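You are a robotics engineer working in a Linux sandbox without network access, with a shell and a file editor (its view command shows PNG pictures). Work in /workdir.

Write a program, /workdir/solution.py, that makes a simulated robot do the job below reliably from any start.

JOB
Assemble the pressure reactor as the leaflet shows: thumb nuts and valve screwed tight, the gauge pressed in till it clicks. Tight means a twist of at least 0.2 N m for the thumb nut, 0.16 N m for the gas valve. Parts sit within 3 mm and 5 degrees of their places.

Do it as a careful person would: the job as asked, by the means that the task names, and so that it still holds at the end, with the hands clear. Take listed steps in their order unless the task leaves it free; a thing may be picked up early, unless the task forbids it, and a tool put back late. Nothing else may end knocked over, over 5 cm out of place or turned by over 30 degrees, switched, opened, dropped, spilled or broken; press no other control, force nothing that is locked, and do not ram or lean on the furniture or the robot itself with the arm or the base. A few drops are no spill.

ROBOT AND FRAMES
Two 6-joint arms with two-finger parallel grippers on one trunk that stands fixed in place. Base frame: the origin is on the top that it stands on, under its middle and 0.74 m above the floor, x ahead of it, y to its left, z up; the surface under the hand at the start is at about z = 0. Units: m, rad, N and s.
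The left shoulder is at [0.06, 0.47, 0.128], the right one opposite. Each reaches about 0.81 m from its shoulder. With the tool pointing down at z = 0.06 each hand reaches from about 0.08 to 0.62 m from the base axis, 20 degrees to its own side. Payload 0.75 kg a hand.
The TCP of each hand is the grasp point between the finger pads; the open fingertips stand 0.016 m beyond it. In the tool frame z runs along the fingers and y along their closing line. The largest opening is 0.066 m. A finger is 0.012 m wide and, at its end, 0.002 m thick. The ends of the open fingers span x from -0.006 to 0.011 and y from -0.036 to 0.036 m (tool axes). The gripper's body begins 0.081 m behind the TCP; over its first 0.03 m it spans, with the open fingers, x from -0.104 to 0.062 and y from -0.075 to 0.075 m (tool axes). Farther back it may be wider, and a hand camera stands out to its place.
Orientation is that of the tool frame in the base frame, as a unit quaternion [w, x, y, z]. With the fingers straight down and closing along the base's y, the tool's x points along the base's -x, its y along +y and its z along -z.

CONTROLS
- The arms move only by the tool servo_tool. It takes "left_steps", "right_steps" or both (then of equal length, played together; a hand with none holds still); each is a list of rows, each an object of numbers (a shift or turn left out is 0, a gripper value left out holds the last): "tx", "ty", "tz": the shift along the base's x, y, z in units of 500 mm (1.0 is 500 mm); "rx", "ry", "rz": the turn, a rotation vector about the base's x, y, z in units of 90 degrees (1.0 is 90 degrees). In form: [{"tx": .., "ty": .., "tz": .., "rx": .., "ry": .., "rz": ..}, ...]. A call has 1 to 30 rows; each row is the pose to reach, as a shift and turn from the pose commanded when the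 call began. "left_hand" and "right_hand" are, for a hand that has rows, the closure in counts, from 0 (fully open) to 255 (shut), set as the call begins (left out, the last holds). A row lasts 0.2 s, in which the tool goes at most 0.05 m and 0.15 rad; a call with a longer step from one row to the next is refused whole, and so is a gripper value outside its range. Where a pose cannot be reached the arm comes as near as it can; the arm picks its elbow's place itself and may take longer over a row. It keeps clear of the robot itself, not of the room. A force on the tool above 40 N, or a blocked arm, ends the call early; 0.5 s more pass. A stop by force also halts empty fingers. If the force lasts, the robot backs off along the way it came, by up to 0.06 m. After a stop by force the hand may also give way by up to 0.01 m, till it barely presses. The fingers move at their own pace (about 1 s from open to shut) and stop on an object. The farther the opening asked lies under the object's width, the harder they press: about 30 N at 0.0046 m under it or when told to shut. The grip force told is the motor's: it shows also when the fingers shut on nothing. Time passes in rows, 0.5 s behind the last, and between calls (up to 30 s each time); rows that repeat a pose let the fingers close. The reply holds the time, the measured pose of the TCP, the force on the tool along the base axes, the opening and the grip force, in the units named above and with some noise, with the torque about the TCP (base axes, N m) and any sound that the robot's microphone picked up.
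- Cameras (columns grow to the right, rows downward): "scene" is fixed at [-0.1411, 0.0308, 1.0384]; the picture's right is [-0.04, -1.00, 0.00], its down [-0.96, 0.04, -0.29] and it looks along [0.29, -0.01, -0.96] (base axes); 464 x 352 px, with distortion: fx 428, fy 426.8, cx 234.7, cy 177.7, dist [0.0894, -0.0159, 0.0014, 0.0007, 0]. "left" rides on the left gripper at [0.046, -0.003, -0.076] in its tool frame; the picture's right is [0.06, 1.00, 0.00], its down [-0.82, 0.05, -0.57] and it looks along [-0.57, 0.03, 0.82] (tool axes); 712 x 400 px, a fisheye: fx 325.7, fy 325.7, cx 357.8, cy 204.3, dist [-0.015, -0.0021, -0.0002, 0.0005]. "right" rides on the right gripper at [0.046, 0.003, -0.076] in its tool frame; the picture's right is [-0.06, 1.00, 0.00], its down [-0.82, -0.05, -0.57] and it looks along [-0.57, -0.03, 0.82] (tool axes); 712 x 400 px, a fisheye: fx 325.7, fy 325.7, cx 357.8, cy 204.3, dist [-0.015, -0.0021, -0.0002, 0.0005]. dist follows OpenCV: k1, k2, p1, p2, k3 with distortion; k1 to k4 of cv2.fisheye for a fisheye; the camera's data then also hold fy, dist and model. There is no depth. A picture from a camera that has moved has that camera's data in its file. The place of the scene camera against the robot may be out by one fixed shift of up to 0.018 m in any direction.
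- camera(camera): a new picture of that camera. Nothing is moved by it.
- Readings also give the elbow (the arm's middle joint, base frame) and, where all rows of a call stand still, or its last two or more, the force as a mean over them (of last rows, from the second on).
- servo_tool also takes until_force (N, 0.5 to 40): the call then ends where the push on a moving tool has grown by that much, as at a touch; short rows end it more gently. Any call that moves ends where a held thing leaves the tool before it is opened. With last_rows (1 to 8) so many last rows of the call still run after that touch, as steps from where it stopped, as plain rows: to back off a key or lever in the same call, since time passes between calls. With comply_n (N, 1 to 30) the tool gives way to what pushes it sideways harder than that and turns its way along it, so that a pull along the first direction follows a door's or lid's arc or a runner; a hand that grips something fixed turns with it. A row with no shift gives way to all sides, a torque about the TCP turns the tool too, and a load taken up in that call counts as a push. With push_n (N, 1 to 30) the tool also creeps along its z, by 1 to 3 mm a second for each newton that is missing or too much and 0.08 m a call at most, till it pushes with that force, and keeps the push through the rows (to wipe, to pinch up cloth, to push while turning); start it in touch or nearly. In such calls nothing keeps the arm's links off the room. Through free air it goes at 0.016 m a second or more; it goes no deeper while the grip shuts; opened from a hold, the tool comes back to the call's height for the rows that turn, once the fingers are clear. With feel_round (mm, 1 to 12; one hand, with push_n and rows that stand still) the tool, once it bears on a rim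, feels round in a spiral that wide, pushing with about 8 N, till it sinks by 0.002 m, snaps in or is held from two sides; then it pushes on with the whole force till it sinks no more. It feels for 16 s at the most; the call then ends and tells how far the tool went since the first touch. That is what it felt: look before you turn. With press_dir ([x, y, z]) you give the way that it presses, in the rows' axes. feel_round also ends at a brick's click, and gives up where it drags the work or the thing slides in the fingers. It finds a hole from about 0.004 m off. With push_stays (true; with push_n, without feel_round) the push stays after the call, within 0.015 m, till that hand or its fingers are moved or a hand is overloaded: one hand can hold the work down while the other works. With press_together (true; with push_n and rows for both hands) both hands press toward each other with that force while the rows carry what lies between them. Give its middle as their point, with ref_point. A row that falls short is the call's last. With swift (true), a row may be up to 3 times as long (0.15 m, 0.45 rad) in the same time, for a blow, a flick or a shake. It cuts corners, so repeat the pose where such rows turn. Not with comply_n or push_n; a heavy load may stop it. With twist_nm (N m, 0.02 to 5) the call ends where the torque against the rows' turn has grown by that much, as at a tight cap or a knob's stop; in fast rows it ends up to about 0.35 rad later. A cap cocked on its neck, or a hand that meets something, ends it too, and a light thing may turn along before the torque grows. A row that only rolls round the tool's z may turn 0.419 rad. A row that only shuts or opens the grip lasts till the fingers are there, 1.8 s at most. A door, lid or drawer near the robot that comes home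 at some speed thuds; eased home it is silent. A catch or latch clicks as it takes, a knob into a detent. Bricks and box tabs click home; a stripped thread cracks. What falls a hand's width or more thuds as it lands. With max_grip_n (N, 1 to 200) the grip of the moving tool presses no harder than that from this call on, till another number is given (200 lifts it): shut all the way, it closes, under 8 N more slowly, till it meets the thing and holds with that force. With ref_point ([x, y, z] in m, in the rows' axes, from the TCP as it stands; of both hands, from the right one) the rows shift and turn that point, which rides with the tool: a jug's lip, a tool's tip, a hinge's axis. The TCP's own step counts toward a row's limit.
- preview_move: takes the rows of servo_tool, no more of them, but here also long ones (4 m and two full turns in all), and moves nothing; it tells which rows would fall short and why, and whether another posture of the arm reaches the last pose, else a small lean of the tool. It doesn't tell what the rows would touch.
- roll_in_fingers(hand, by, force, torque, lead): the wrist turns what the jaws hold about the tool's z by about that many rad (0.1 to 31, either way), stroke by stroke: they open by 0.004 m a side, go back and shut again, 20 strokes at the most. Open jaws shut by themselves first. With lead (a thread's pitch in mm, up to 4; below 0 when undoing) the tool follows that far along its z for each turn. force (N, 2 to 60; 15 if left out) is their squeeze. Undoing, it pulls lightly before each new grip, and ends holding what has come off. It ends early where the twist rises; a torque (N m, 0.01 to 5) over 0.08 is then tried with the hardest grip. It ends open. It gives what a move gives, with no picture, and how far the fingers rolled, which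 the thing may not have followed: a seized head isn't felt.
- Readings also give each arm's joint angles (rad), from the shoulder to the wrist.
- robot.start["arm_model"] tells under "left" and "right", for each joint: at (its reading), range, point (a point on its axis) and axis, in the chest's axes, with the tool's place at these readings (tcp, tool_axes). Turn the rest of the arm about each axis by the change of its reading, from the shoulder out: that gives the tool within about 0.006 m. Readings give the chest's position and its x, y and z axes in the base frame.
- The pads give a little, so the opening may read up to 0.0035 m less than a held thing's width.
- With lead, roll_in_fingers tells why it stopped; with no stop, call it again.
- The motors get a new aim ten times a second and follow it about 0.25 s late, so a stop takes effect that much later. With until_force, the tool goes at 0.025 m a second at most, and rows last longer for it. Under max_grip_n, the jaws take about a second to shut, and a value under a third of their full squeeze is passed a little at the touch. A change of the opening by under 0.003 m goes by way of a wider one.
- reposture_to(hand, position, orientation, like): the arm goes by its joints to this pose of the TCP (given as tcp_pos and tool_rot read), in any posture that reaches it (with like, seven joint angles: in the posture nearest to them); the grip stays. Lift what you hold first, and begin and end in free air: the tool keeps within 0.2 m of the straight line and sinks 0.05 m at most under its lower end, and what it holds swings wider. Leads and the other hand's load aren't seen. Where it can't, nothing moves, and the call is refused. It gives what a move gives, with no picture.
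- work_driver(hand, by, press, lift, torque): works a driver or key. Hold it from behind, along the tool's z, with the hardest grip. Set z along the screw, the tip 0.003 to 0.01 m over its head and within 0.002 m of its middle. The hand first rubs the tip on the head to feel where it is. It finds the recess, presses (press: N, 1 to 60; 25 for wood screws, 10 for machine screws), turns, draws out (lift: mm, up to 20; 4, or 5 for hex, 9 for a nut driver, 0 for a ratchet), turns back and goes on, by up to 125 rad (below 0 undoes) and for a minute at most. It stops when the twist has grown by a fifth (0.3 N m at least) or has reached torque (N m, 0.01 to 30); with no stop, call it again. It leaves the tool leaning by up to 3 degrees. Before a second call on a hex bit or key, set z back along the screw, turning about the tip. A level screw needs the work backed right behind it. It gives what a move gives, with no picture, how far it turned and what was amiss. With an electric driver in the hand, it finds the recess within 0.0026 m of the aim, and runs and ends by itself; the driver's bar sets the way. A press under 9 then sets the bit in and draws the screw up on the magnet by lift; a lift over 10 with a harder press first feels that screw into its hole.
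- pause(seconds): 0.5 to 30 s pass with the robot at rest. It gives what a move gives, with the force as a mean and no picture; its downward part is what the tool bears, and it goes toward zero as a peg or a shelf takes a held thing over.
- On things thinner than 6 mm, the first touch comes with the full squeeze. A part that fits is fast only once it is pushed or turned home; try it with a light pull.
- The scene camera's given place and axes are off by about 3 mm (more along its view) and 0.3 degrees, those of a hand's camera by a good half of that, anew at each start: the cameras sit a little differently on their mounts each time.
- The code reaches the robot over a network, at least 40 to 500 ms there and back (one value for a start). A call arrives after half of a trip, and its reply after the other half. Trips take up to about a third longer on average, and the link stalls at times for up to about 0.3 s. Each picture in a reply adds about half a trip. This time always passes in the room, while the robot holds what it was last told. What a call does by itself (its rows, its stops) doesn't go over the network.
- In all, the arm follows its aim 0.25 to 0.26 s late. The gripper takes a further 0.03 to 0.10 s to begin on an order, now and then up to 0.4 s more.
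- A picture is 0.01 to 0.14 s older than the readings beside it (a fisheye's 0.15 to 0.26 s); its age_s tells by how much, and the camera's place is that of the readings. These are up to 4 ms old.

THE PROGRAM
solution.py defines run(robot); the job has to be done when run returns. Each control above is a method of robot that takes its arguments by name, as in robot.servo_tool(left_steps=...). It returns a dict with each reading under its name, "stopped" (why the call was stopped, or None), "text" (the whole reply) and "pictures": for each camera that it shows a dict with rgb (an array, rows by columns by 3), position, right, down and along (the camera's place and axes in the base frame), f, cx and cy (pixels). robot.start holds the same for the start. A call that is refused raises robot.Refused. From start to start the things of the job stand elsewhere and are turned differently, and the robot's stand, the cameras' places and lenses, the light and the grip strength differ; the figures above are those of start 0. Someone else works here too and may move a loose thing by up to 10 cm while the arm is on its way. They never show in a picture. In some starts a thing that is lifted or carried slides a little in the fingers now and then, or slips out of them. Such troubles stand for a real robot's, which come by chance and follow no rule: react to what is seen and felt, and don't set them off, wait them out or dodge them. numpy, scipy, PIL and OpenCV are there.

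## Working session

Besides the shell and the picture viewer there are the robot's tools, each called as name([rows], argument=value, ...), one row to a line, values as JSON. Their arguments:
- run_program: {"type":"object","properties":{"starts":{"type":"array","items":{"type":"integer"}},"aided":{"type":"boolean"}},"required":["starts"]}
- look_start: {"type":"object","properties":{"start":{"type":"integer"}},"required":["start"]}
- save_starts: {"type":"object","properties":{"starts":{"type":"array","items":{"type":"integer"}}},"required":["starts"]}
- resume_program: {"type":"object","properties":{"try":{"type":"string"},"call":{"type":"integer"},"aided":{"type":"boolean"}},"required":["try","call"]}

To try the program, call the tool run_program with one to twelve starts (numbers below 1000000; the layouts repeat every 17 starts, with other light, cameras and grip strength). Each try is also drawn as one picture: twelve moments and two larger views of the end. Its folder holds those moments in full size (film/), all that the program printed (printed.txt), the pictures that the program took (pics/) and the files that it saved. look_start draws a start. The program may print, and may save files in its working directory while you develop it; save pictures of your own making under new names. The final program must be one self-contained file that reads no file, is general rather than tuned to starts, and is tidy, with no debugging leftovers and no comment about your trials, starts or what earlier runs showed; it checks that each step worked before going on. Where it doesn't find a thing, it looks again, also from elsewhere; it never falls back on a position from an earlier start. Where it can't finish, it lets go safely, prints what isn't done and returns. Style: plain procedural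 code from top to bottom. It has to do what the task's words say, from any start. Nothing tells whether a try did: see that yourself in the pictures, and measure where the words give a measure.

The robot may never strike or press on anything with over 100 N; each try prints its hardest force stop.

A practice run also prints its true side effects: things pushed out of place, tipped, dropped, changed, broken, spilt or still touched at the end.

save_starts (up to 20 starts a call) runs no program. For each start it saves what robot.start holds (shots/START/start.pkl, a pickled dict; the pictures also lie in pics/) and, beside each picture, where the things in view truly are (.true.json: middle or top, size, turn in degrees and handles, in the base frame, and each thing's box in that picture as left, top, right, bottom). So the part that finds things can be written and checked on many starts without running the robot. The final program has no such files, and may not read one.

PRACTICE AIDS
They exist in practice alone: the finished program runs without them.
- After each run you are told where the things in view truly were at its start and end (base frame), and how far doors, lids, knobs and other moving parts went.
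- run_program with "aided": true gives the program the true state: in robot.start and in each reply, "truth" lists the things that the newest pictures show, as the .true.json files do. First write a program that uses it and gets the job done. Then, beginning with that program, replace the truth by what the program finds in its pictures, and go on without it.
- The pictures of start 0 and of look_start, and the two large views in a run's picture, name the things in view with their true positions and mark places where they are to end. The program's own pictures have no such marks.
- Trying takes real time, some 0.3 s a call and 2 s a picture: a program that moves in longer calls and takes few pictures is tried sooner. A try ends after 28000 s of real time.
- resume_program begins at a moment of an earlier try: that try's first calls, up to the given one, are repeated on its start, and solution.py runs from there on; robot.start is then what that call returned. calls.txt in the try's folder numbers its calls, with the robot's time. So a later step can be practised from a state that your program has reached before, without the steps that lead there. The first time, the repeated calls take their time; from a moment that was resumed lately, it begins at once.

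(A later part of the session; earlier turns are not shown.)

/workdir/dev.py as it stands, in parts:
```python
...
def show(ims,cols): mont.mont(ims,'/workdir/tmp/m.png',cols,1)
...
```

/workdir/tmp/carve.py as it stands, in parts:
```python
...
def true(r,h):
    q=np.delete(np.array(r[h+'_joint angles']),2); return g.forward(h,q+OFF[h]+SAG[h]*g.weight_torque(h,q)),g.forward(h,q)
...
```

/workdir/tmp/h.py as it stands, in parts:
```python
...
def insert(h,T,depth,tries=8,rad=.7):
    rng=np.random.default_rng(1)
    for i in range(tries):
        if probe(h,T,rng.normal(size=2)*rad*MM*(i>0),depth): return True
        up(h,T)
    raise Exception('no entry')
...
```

```bash
cd /workdir; cat tmp/h.py; cat tmp/b.py; cat mk.sh; cat lg.py
```

```text
# experiment harness on the new geometry
import pickle
np.set_printoptions(linewidth=200,suppress=True)
FL=open('log.txt','w',buffering=1); LOG=[]; ST=dict(n=0); Q={}; WIND={h:np.zeros(6) for h in HANDS}
FR=np.array([.17,.9,.4,.18,.22,.17])*DEG
OFF=dict(left=np.array([.15,.21,-2.99,-1.04,-.11,-2.29])*DEG,right=np.array([.03,.5,-.51,-.32,.44,3.09])*DEG)
SAG=dict(left=np.array([0,.05,.98,0,0,0])*DEG,right=np.array([0,-.02,-.04,0,0,0])*DEG)
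def say(*a): print(ST['n'],*a,file=FL)
def mm(v): return (np.asarray(v)*1e3).round(1)
def readq(r,h):
    q=np.delete(np.array(r[h+'_joint angles']),2); w,x,y,z=r[h+'_tool_rot']
    T=pose(Rotation.from_quat([x,y,z,w]).as_matrix(),r[h+'_tcp_pos'])
    W=np.r_[[1/.0006]*3,[1/.0001]*3]; F=forward(h,q); J=jacobian(h,q,F[:3,3])
    return q+np.linalg.lstsq(np.vstack([J*W[:,None],np.eye(6)/.0003]),np.r_[difference(T,F)*W,np.zeros(6)],rcond=None)[0]
def take(r):
    if 'left_tcp_pos' in r:
        ST['r']=r
        for h in HANDS: Q[h]=readq(r,h)
def call(name,**kw):
    r=getattr(ST['robot'],name)(**kw); ST['n']+=1; take(r); return r
def begin(robot,n=0): ST['robot']=robot; ST['n']=n; take(robot.start); CMD.update(Q)
def bent(h,q): return q+OFF[h]+SAG[h]*weight_torque(h,q)
def true(h): return forward(h,bent(h,Q[h]))
def reading(h,T):
    t=solve_arm(h,T); assert np.isfinite(t).all(),(h,T); q=t
    for _ in range(3): q=q+t-bent(h,q)
    return q
def sound(r): return [l[:260] for l in r['text'].split('\n') if not l.startswith(('left_','right_','chest','time','left joints','right joints'))]
CMD={}; BIAS={h:np.zeros(6) for h in HANDS}; MOV=open('mov.pkl','wb')
def friction(h,q): return (np.array([.18,.3,.42,.2,.22,.18])+abs(weight_torque(h,q))*[0,.125,0,0,0,0])*DEG
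def droop(h,q): return weight_torque(h,q)*[0,.23,.1,0,0,0]*DEG
def sync(h,q=None):
    q=Q[h]-droop(h,Q[h]) if q is None else q; T=forward(h,q); x,y,z,w=Rotation.from_matrix(T[:3,:3]).as_quat()
    call('reposture_to',hand=h,position=list(map(float,T[:3,3])),orientation=[float(v) for v in (w,x,y,z)],like=list(map(float,np.insert(q,2,0)))); CMD[h]=q; BIAS[h]=np.zeros(6)
def drive(h,path,hold=0,relax=False,**kw):
    path=list(path); path+=[path[-1]]*hold; last=q0=Q[h]; FR=friction(h,q0); w=np.clip(CMD[h]-Q[h]+droop(h,q0)-BIAS[h],-FR,FR)
    while path:
        part,path=path[:24],path[24:]; T0=forward(h,CMD[h]); rows=[]
        for q in part:
            FR=friction(h,q); w=np.where(abs(q-last)>.04*DEG,np.sign(q-last)*FR,w*(not relax)); last=q; CMD[h]=q+w-droop(h,q)+BIAS[h]
            rows.append(dict(zip(['rx','ry','rz','tx','ty','tz'],map(float,difference(forward(h,CMD[h]),T0)/np.r_[[np.pi/2]*3,[.5]*3]))))
        r=call('servo_tool',**{h+'_steps':rows},**kw)
        if sound(r): say('TEXT',sound(r))
        if r['stopped']: CMD[h]=Q[h]; return r
    if not ST.get('contact') and not relax:
        lag=CMD[h]-Q[h]+droop(h,Q[h])-BIAS[h]; went=(Q[h]-q0)*np.sign(w)
        BIAS[h]=BIAS[h]*.85+np.where(went>.15*DEG,(lag-w)*.45,.5*(lag-np.clip(lag,-FR,FR)*.9))
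        if abs(BIAS[h]).max()>2.5*DEG: say('BIAS',BIAS[h]/DEG); BIAS[h]=BIAS[h]*0
    return r
def jpath(h,q1,step=.03):
    n=1
    while True:
        P=Q[h]+np.linspace(0,1,n+1)[:,None]*(q1-Q[h]); T=forward(h,P); d=difference(T[1:],T[:-1])
        if norm(d[:,3:]).max()<step and norm(d[:,:3]).max()<.1: return P[1:]
        n+=1
def goto(h,T,n=0,tol=.6,ztol=1.5,step=.03,quiet=False,**kw):
    q=reading(h,T); r=drive(h,jpath(h,q,step),**kw)
    for i in range(n+1):
        e=difference(true(h),T)
        if i==n or (norm(e[3:5])<tol*MM and abs(e[5])<ztol*MM and norm(e[:3])<.6*DEG): break
        r=drive(h,[q])
    if not quiet: say('goto',h,mm(T[:3,3]),i,mm(e[3:]),(e[:3]/DEG).round(1),r[h+'_contact_force'],r[h+'_opening'],r['time'])
    return r
def line(h,d,step=.01,T=None,**kw):
    T=true(h) if T is None else T; d=np.array(d,float); n=int(np.ceil(norm(d)/step))
    r=drive(h,[reading(h,shift(d*(k+1)/n)@T) for k in range(n)],**kw); e=difference(true(h),shift(d)@T)
    say('line',mm(d),mm(true(h)[:3,3]),mm(e[3:]),(e[:3]/DEG).round(1),r[h+'_contact_force'],r[h+'_opening'],r['time'],sound(r) or ''); return r
def grip(h,c,**kw):
    r=call('servo_tool',**{h+'_steps':[{}],h+'_hand':c},**kw); say('grip',h,c,r[h+'_opening'],r[h+'_grip_force'],mm(true(h)[:3,3]),r[h+'_contact_force'],r['time'],sound(r) or ''); return r
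def counts(w): return int(np.clip((.066-w)/.000262,0,255))
def snap(h,tag=''):
    c=call('camera',camera=h)
    LOG.append(dict(h=h,tag=tag,pic=c['pictures'][h],r={k:v for k,v in ST['r'].items() if k not in('pictures','text')},truth=c.get('truth')))
    pickle.dump(LOG,open('log.pkl','wb')); return c.get('truth')
def look(h,target,dist,az,el,tag=''):
    R=turn(2,az*DEG)@turn(1,(el-66)*DEG)@DOWN; v=(R@turn(1,-24*DEG))[:3,2]
    goto(h,shift(np.array(target)-dist*v-R[:3,:3]@[.046,0,-.076])@R,hold=2); return snap(h,tag)
def at(x,y,z,az=0): return shift(x,y,z)@turn(2,az*DEG)@DOWN
C=np.array([.285,.09,0])
def see(name,near=None,h='right'):
    T=[t for t in snap(h,name) if t['name']==name]
    if not T: say('   unseen',name); return None
    t=min(T,key=lambda t:norm(np.array(t['centre'])-(true('left')[:3,3] if near is None else near))); say('   truth',name,t['centre'],t['yaw'],t['tilt'],t['foot_top_z'],'rel',mm(np.array(t['centre'])-true('left')[:3,3])); ST['t']=t; return np.array(t['centre'])
def special(h,tag,rows=1,**kw):
    a=true(h); t=ST['r']['time']; r=call('servo_tool',**{h+'_steps':[{}]*rows},**kw); e=difference(true(h),a); CMD[h]=Q[h]
    say(tag,mm(e[3:]),(e[:3]/DEG).round(1),mm(true(h)[:3,3]),r[h+'_contact_force'],round(r['time']-t,1),sound(r)); return r
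def feel(h,push=10,mmr=4,**kw): return special(h,'feel',push_n=push,feel_round=mmr,**kw)
def probe(h,T,off,depth=.009):
    """T: tool pose at first touch. Comes down from above with a sideways offset."""
    T=shift(off[0],off[1],0)@T
    goto(h,shift(0,0,.009)@T,quiet=True); goto(h,shift(0,0,.003)@T,n=3,ztol=2,quiet=True); a=true(h)[:3,3]
    ST['contact']=1; r=drive(h,[reading(h,shift(0,0,z)@T) for z in np.linspace(.002,-depth,6)]); ST['contact']=0
    b=true(h)[:3,3]; o=T[:3,3]-[off[0],off[1],0]
    say('probe',mm(off),'hover',mm(a-o),'end',mm(b-o),r[h+'_contact_force'],sound(r) or ''); return b[2]-o[2]<-.6*depth
def up(h,T):
    ST['contact']=1; drive(h,[reading(h,shift(0,0,z)@pose(true(h)[:3,:3],[*true(h)[:2,3],T[2,3]])) for z in np.linspace(true(h)[2,3]-T[2,3]+.001,.008,3)]); ST['contact']=0
def aim(h,name,xy,zc,az=0):
    """tool pose that puts the held thing's centre at xy, zc"""
    c=see(name); T=true(h); T=at(*(T[:3,3]+[xy[0]-c[0],xy[1]-c[1],zc-c[2]]),az); return T

def insert(h,T,depth,tries=8,rad=.7):
    rng=np.random.default_rng(1)
    for i in range(tries):
        if probe(h,T,rng.normal(size=2)*rad*MM*(i>0),depth): return True
        up(h,T)
    raise Exception('no entry')
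def pick(h,name,x,y,z,az,w=None,**kw):
    goto(h,at(x,y,z+.1,az)); goto(h,at(x,y,z+.04,az),n=2,**({h+'_hand':counts(w)} if w else {})); snap(h,name); goto(h,at(x,y,z+.012,az),n=1,step=.01); goto(h,at(x,y,z,az),n=4,ztol=.8,step=.01)
    assert abs(true(h)[2,3]-z)<.003; assert grip(h,255,**kw)[h+'_opening']>.005; line(h,[0,0,.03]); snap(h,name+' held')
def lower(h,d,f=6,step=.003):
    ST['contact']=1; r=line(h,[0,0,-d],step=step,until_force=f); ST['contact']=0; return r
def roll(h,**kw):
    a=true(h); t=ST['r']['time']; r=call('roll_in_fingers',hand=h,**kw); e=difference(true(h),a); CMD[h]=Q[h]
    say('roll',kw,mm(e[3:]),(e[:3]/DEG).round(1),mm(true(h)[:3,3]),r[h+'_contact_force'],r[h+'_wrist_torque'],r[h+'_opening'],round(r['time']-t,1),sound(r)); return r
def spin(h,ang,step=.38,dz=0,**kw):
    n=int(np.ceil(abs(ang)/step)); a=true(h); t=ST['r']['time']; q=Q[h]; q1=solve_arm(h,shift(0,0,dz)@forward(h,q)); q1[5]=q[5]+SIGN[h]*ang
    T0=forward(h,CMD[h]); c=q-droop(h,q)+BIAS[h]; rows=[]
    for k in range(-1,n):
        CMD[h]=c+(q1-q)*(k+1)/n; rows.append(dict(zip(['rx','ry','rz','tx','ty','tz'],map(float,difference(forward(h,CMD[h]),T0)/np.r_[[np.pi/2]*3,[.5]*3]))))
    r=call('servo_tool',**{h+'_steps':rows},**kw); e=difference(true(h),a)
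    if r['stopped']: CMD[h]=Q[h]
    say('spin',ang,mm(e[3:]),((Q[h]-q)/DEG).round(1),mm(true(h)[:3,3]),r[h+'_contact_force'],r[h+'_wrist_torque'],r[h+'_opening'],round(r['time']-t,1),sound(r) or ''); return r
def run(robot):
    begin(robot,456); h='left'; sync(h); sync('right')
    goto(h,shift(0,0,.06)@true(h)); goto(h,at(.2,.3,.28))
    h='right'; goto(h,shift(0,0,.12)@true(h))
    V=np.array([.36,.028,.03]); G=np.array([.159,.083,.04])
    for az,el in((20,50),(60,35),(100,35),(100,70)): 
        look(h,V,.15,az,el,'valve'); goto(h,shift(0,0,.04)@true(h))
    goto(h,shift(0,0,.1)@true(h))
    for az,el in((120,70),(120,30),(80,30),(40,35)): 
        look(h,G,.16,az,el,'gauge'); goto(h,shift(0,0,.04)@true(h))
cat src/a_geom.py tmp/h.py tmp/b.py > solution.py
import pickle,sys,mont,cv2
# lg.py RUN cols scale half-size idx...
L=pickle.load(open(sys.argv[1]+'/log.pkl','rb')); I=[int(a) for a in sys.argv[5:]] or range(len(L)); ims=[]; s=int(sys.argv[4])
for i in I:
    im=L[i]['pic']['rgb'][::-1,::-1,::-1][max(0,240-s):240+s,356-s:356+s]; im=cv2.resize(im,None,fx=float(sys.argv[3]),fy=float(sys.argv[3]),interpolation=cv2.INTER_CUBIC); cv2.putText(im,'%d %s %s'%(i,L[i]['h'][0],L[i].get('tag','')),(4,16),0,.55,(0,0,255),1); ims.append(im)
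mont.mont(ims,'tmp/m.png',int(sys.argv[2]),1)
```

```bash
cd /workdir; cat shots/4/*.true.json | head -c 3000; ls shots/4 shots/4/pics; cat mont.py
```

```text
shots/4:
pics
start.pkl

shots/4/pics:
000_left.json
000_left.png
000_left.true.json
000_right.json
000_right.png
000_right.true.json
000_scene.json
000_scene.png
000_scene.true.json
import sys,cv2,numpy as np
def mont(files,out,cols=2,scale=1.0,rot=False,crop=None):
    ims=[]
    for f in files:
        im=cv2.imread(f) if isinstance(f,str) else f
        if crop: im=im[crop[1]:crop[3],crop[0]:crop[2]]
        if rot: im=im[::-1,::-1]
        im=cv2.resize(im,None,fx=scale,fy=scale,interpolation=cv2.INTER_CUBIC if scale>1 else cv2.INTER_AREA)
        if isinstance(f,str): cv2.putText(im,f.split('/')[-1][:-4],(4,14),0,0.45,(0,0,255),1)
        ims.append(im)
    h=max(i.shape[0] for i in ims); w=max(i.shape[1] for i in ims)
    ims=[cv2.copyMakeBorder(i,0,h-i.shape[0],0,w-i.shape[1],0) for i in ims]
    while len(ims)%cols: ims.append(ims[0]*0)
    cv2.imwrite(out,np.vstack([np.hstack(ims[i:i+cols]) for i in range(0,len(ims),cols)]))
if __name__=='__main__':
    import argparse
    a=argparse.ArgumentParser(); a.add_argument('f',nargs='+'); a.add_argument('-c',type=int,default=2); a.add_argument('-s',type=float,default=1); a.add_argument('-r',action='store_true'); a.add_argument('-o',default='/workdir/tmp/m.png'); a.add_argument('-k',type=int,nargs=4)
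    a=a.parse_args(); mont(a.f,a.o,a.c,a.s,a.r,a.k)cat: 'shots/4/*.true.json': No such file or directory
```

View /workdir/start0/pics/000_scene.png

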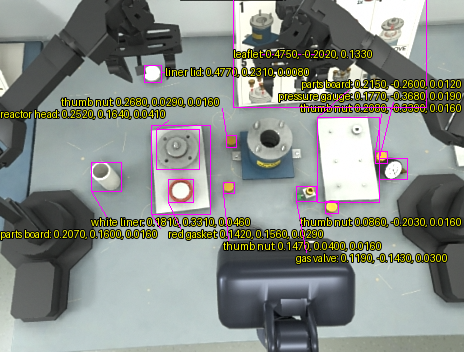

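```bash
cd /workdir; cat shots/4/pics/000_scene.true.json | head -c 1500; echo; python3 - <<'E'
import json,glob,numpy as np
for s in range(17):
    T={}
    for f in glob.glob('shots/%d/pics/*.true.json'%s):
        d=json.load(open(f)); d=d if isinstance(d,list) else d.get('things',d)
        for t in d:
            T[(t['name'],tuple(t.get('centre',t.get('top',[0]))))]=t
    print(s,'; '.join('%s %s y%d%s'%(k[0].split()[-1],' '.join('%d'%round(c*1000) for c in k[1]),t.get('yaw',0),' t%d'%t['tilt'] if t.get('tilt',0)>2 else '') for k,t in sorted(T.items())))
E
```

```text
{"time_s": 0.0, "things": [{"name": "white liner", "centre": [0.379, 0.097, 0.046], "size": [0.044, 0.044, 0.091], "yaw": -11.0, "tilt": 0, "foot_top_z": [0.0, 0.091], "box": [279, 196, 299, 239]}, {"name": "liner lid", "centre": [0.057, 0.295, 0.008], "size": [0.044, 0.044, 0.015], "yaw": 80.0, "tilt": 0, "foot_top_z": [0.0, 0.015], "box": [114, 231, 134, 244]}, {"name": "red gasket", "centre": [0.165, 0.272, 0.029], "size": [0.058, 0.057, 0.006], "yaw": -84.0, "tilt": 0, "foot_top_z": [0.026, 0.032], "box": [159, 215, 183, 227]}, {"name": "reactor head", "centre": [0.275, 0.284, 0.041], "size": [0.104, 0.104, 0.042], "yaw": -84.0, "tilt": 0, "foot_top_z": [0.02, 0.062], "box": [187, 197, 228, 221]}, {"name": "thumb nut", "centre": [0.187, -0.017, 0.016], "size": [0.026, 0.026, 0.031], "yaw": -78.0, "tilt": 0, "foot_top_z": [0.0, 0.031], "box": [248, 262, 262, 282]}, {"name": "thumb nut", "centre": [0.1, -0.01, 0.016], "size": [0.026, 0.026, 0.031], "yaw": 83.0, "tilt": 0, "foot_top_z": [0.0, 0.031], "box": [207, 274, 222, 295]}, {"name": "thumb nut", "centre": [0.344, -0.221, 0.016], "size": [0.026, 0.026, 0.031], "yaw": -156.0, "tilt": 0, "foot_top_z": [0.0, 0.031], "box": [392, 283, 410, 306]}, {"name":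 "thumb nut", "centre": [0.2, -0.084, 0.028], "size": [0.026, 0.026, 0.031], "yaw": -131.0, "tilt": 0, "foot_top_z": [0.012, 0.043], "box": [276, 268, 292, 289]}, {"name": "gas valve", "centre": [0.36, 0.028, 0.03], "size": [0.042, 0.026, 0.06], "yaw": -113.0, "tilt": 0, "f
0 valve 119 -143 30 y107; leaflet 475 -202 133 y-88; lid 477 231 8 y62; board 207 160 16 y-86; board 215 -260 12 y-90; gauge 177 -368 19 y-23 t65; head 252 164 41 y-86; gasket 142 156 29 y-86; nut 86 -203 16 y-143; nut 147 40 16 y89; nut 208 -339 16 y-116; nut 268 29 16 y34; liner 181 331 46 y105
1 valve 331 -211 30 y162; tube 309 -515 101 y-90; leaflet 505 -22 133 y-91; lid 244 348 8 y44; board 174 211 16 y-83; board 180 -202 12 y-66; gauge 193 -283 38 y-22; head 219 216 41 y-83; gasket 109 204 29 y-83; tube 361 -515 101 y-90; nut 76 -290 16 y150; nut 136 22 16 y-170; nut 255 -220 28 y149; nut 373 -93 16 y-71; liner 364 250 46 y63; tube 257 -515 101 y-90
2 valve 332 -201 42 y20; tube 309 -415 101 y-90; leaflet 521 -30 133 y-91; lid 259 453 8 y-63; board 200 267 16 y-76; board 286 -149 12 y-86; gauge 250 12 38 y-17; head 244 278 41 y-76; gasket 137 251 29 y-76; tube 361 -415 101 y-90; nut 90 -12 16 y-80; nut 186 46 16 y-145; nut 336 9 16 y-149; nut 389 154 16 y154; liner 395 383 46 y78; tube 257 -415 101 y-90
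3 valve 125 -211 20 y146 t54; leaflet 584 -140 133 y-90; lid 454 258 8 y-37; board 249 -280 12 y-114; board 315 140 16 y-90; gauge 385 -247 38 y22; head 360 140 41 y-90; gasket 250 140 29 y-90; nut 141 -126 16 y29; nut 220 43 16 y39; nut 290 -361 28 y62; nut 455 -332 16 y-164; liner 225 300 46 y-64
4 valve 360 28 30 y-113; tube 309 -415 101 y-90; leaflet 522 4 133 y-90; lid 57 295 8 y80; board 230 279 16 y-84; board 265 -110 12 y-90; gauge 159 83 38 y-10; head 275 284 41 y-84; gasket 165 272 29 y-84; tube 361 -415 101 y-90; nut 100 -10 16 y83; nut 187 -17 16 y-78; nut 200 -84 28 y-131; nut 344 -221 16 y-156; liner 379 97 46 y-11; tube 257 -415 101 y-90
5 valve 358 -50 30 y160; tube 309 -515 101 y-90; leaflet 534 -90 133 y-90; lid 132 91 8 y98; board 265 -210 12 y-90; board 291 174 16 y-85; gauge 252 -187 50 y-137; head 336 178 41 y-85; gasket 226 169 29 y-85; tube 361 -515 101 y-90; nut 109 -254 16 y8; nut 142 55 16 y-165; nut 249 -118 16 y41; nut 297 -293 16 y-8; liner 464 234 46 y25; tube 257 -515 101 y-90
6 valve 129 -16 30 y110; leaflet 484 -140 133 y-90; lid 93 -63 8 y-161; board 214 141 16 y-88; board 227 -214 12 y-86; gauge 65 -209 38 y-131; head 259 142 41 y-88; gasket 149 139 29 y-88; nut 60 -314 16 y-107; nut 147 -235 28 y-97; nut 181 -138 16 y18 t180; nut 354 -14 16 y145; liner 413 190 46 y-85
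7 tube 413 -565 101 y-90; valve 336 -392 30 y-155; tube 309 -565 101 y-90; leaflet 534 -140 133 y-90; lid 315 257 8 y-111; board 244 113 16 y-78; board 265 -260 12 y-90; gauge 106 -255 38 y-53; head 288 122 41 y-78; gasket 180 99 29 y-78; tube 361 -565 101 y-90; nut 118 -194 16 y57; nut 162 -40 16 y73; nut 400 -292 16 y157; nut 402 -112 16 y118; liner 326 352 46 y154
8 valve 207 -179 42 y-49; tube 309 -515 101 y-90; leaflet 520 -27 133 y-91; lid 106 323 8 y-150; board 253 -236 12 y-104; board 287 161 16 y-96; gauge 214 -301 38 y171; head 332 155 41 y-96; gasket 222 168 29 y-96; nut 99 -266 16 y13; nut 151 -118 16 y77; nut 155 22 16 y-81; nut 257 -118 12 y73 t75; liner 343 298 46 y75; tube 257 -515 101 y-90
9 valve 21 -249 13 y103 t90; tube 309 -515 101 y-90; leaflet 534 -90 133 y-90; lid 67 311 8 y95; board 175 -194 12 y-84; board 220 146 16 y-79; gauge 228 -315 38 y10; head 264 154 41 y-79; gasket 156 133 29 y-79; tube 361 -515 101 y-90; nut 43 -164 16 y-116; nut 108 -169 28 y75; nut 309 -228 13 y-84 t90; nut 409 -160 16 y-78; liner 479 374 46 y-167; tube 257 -515 101 y-90
10 valve 237 -179 30 y-83; tube 309 -565 101 y-90; leaflet 534 -140 133 y-90; lid 131 321 8 y113; board 131 -237 12 y-99; board 164 144 16 y-100; gauge 330 -361 38 y98; head 208 136 41 y-100; gasket 100 155 29 y-100; tube 361 -565 101 y-90; nut 231 -304 28 y63; nut 258 14 16 y-91; nut 308 -136 16 y45; nut 394 -86 16 y-49; liner 371 47 46 y-99
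11 valve 237 -202 42 y-73; tube 259 -465 101 y-90; leaflet 473 -46 133 y-90; lid 79 63 8 y64; board 193 -171 12 y-92; board 268 283 16 y-101; gauge 77 -42 38 y70; head 312 274 41 y-101; gasket 205 296 29 y-101; tube 311 -465 101 y-90; nut 63 -226 13 y88 t90; nut 73 -113 16 y-119; nut 167 -273 16 y-163; nut 309 -44 12 y75 t74; liner 331 109 46 y-81; tube 207 -465 101 y-90
12 tube 363 -515 101 y-90; valve 46 -84 30 y68; tube 259 -515 101 y-90; lid 295 303 8 y-131; board 176 182 16 y-85; gauge 296 129 22 y125 t107; head 221 185 41 y-85; gasket 111 176 29 y-85; tube 311 -515 101 y-90; nut 233 -317 16 y178; nut 309 -118 16 y-88; nut 318 -54 16 y-25; nut 351 -202 16 y-121; holder 285 -515 26 y-90; liner 204 322 46 y60; tube 207 -516 101 y-90
13 valve 176 -169 42 y87; leaflet 584 -140 133 y-90; lid 300 355 8 y93; board 171 -238 12 y-114; board 318 152 16 y-95; gauge 443 -138 38 y-154; head 363 148 41 y-95; gasket 253 158 29 y-95; nut 197 13 16 y-49; nut 315 33 16 y-130; nut 363 37 16 y-49; nut 412 -41 16 y45; liner 507 190 46 y-171
14 valve 145 31 30 y-74; leaflet 484 -140 133 y-90; lid 392 235 8 y104; board 188 169 16 y-105; board 209 -265 12 y-91; gauge 19 -338 31 y152 t124; head 231 158 41 y-105; gasket 125 186 29 y-105; nut 142 -162 16 y142; nut 197 -369 16 y137; nut 250 -235 28 y24; nut 356 -143 16 y-176; liner 218 326 46 y-33
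15 valve 170 -278 30 y-141; leaflet 555 -147 133 y-89; lid 504 217 8 y148; board 289 180 16 y-98; board 315 -210 12 y-90; gauge 274 82 11 y-96 t90; head 333 175 41 y-97; gasket 224 189 29 y-98; nut 154 -38 13 y17 t90; nut 338 -303 16 y-111; nut 385 -124 16 y-164; nut 387 -262 28 y-155; liner 510 324 46 y79; tube 307 -515 101 y-90
16 tube 363 -513 101 y-90; valve 96 -53 30 y-13; tube 259 -515 101 y-90; lid 33 333 8 y-86; board 123 194 16 y-86; gauge 39 -243 11 y-117 t90; head 168 197 41 y-86; gasket 58 189 29 y-86; tube 311 -513 101 y-90; nut 41 -78 16 y175; nut 58 -202 16 y22; nut 157 81 16 y94; nut 196 -239 28 y65; holder 285 -515 26 y-90; liner 312 311 46 y-107; tube 207 -517 101 y-90
```

```bash
cd /workdir; df -h . | tail -1; du -sh runs; python3 - <<'E'
import sys; sys.path.insert(0,'/workdir')
from dev import *
import pickle
ims=[]
for s in range(17):
    r=pickle.load(open('shots/%d/start.pkl'%s,'rb')); p=r['pictures']['scene']; print(s,np.round(p['position'],2),np.round(p['along'],2),p['rgb'].shape)
    if s in (1,2,3,4,7,12): ims.append(cv2.resize(p['rgb'][:,:,::-1],None,fx=1.3,fy=1.3,interpolation=cv2.INTER_CUBIC))
show(ims,3)
E
```

```text
/dev/vda        252G  2.0G   80G   3% /
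515M	runs
0 [-0.14  0.03  1.04] [ 0.29 -0.01 -0.96] (352, 464, 3)
1 [-0.61 -0.83  0.54] [ 0.62  0.72 -0.32] (352, 464, 3)
2 [-0.68 -0.73  0.44] [ 0.71  0.67 -0.2 ] (352, 464, 3)
3 [-0.43 -1.07  0.52] [ 0.53  0.8  -0.29] (352, 464, 3)
4 [-0.29 -0.6   0.44] [ 0.56  0.77 -0.29] (352, 464, 3)
5 [-0.35  0.57  0.42] [ 0.7  -0.66 -0.28] (352, 464, 3)
6 [-0.27 -0.69  0.44] [ 0.53  0.77 -0.36] (352, 464, 3)
7 [-0.12 -0.22  1.03] [ 0.37  0.24 -0.9 ] (352, 464, 3)
8 [-0.39  0.62  0.44] [ 0.6  -0.72 -0.35] (352, 464, 3)
9 [-0.38 -0.66  0.51] [ 0.6   0.69 -0.4 ] (352, 464, 3)
10 [-0.12 -1.14  0.64] [ 0.25  0.88 -0.41] (352, 464, 3)
11 [-0.33 -0.46  0.72] [ 0.53  0.54 -0.65] (352, 464, 3)
12 [-0.39 -0.76  0.44] [ 0.64  0.73 -0.25] (352, 464, 3)
13 [-0.29 -0.63  0.39] [ 0.72  0.65 -0.23] (352, 464, 3)
14 [-0.36  0.62  0.46] [ 0.62 -0.72 -0.32] (352, 464, 3)
15 [ 0.12 -0.79  0.47] [ 0.19  0.89 -0.41] (352, 464, 3)
16 [-0.37 -0.85  0.41] [ 0.58  0.77 -0.25] (352, 464, 3)
```

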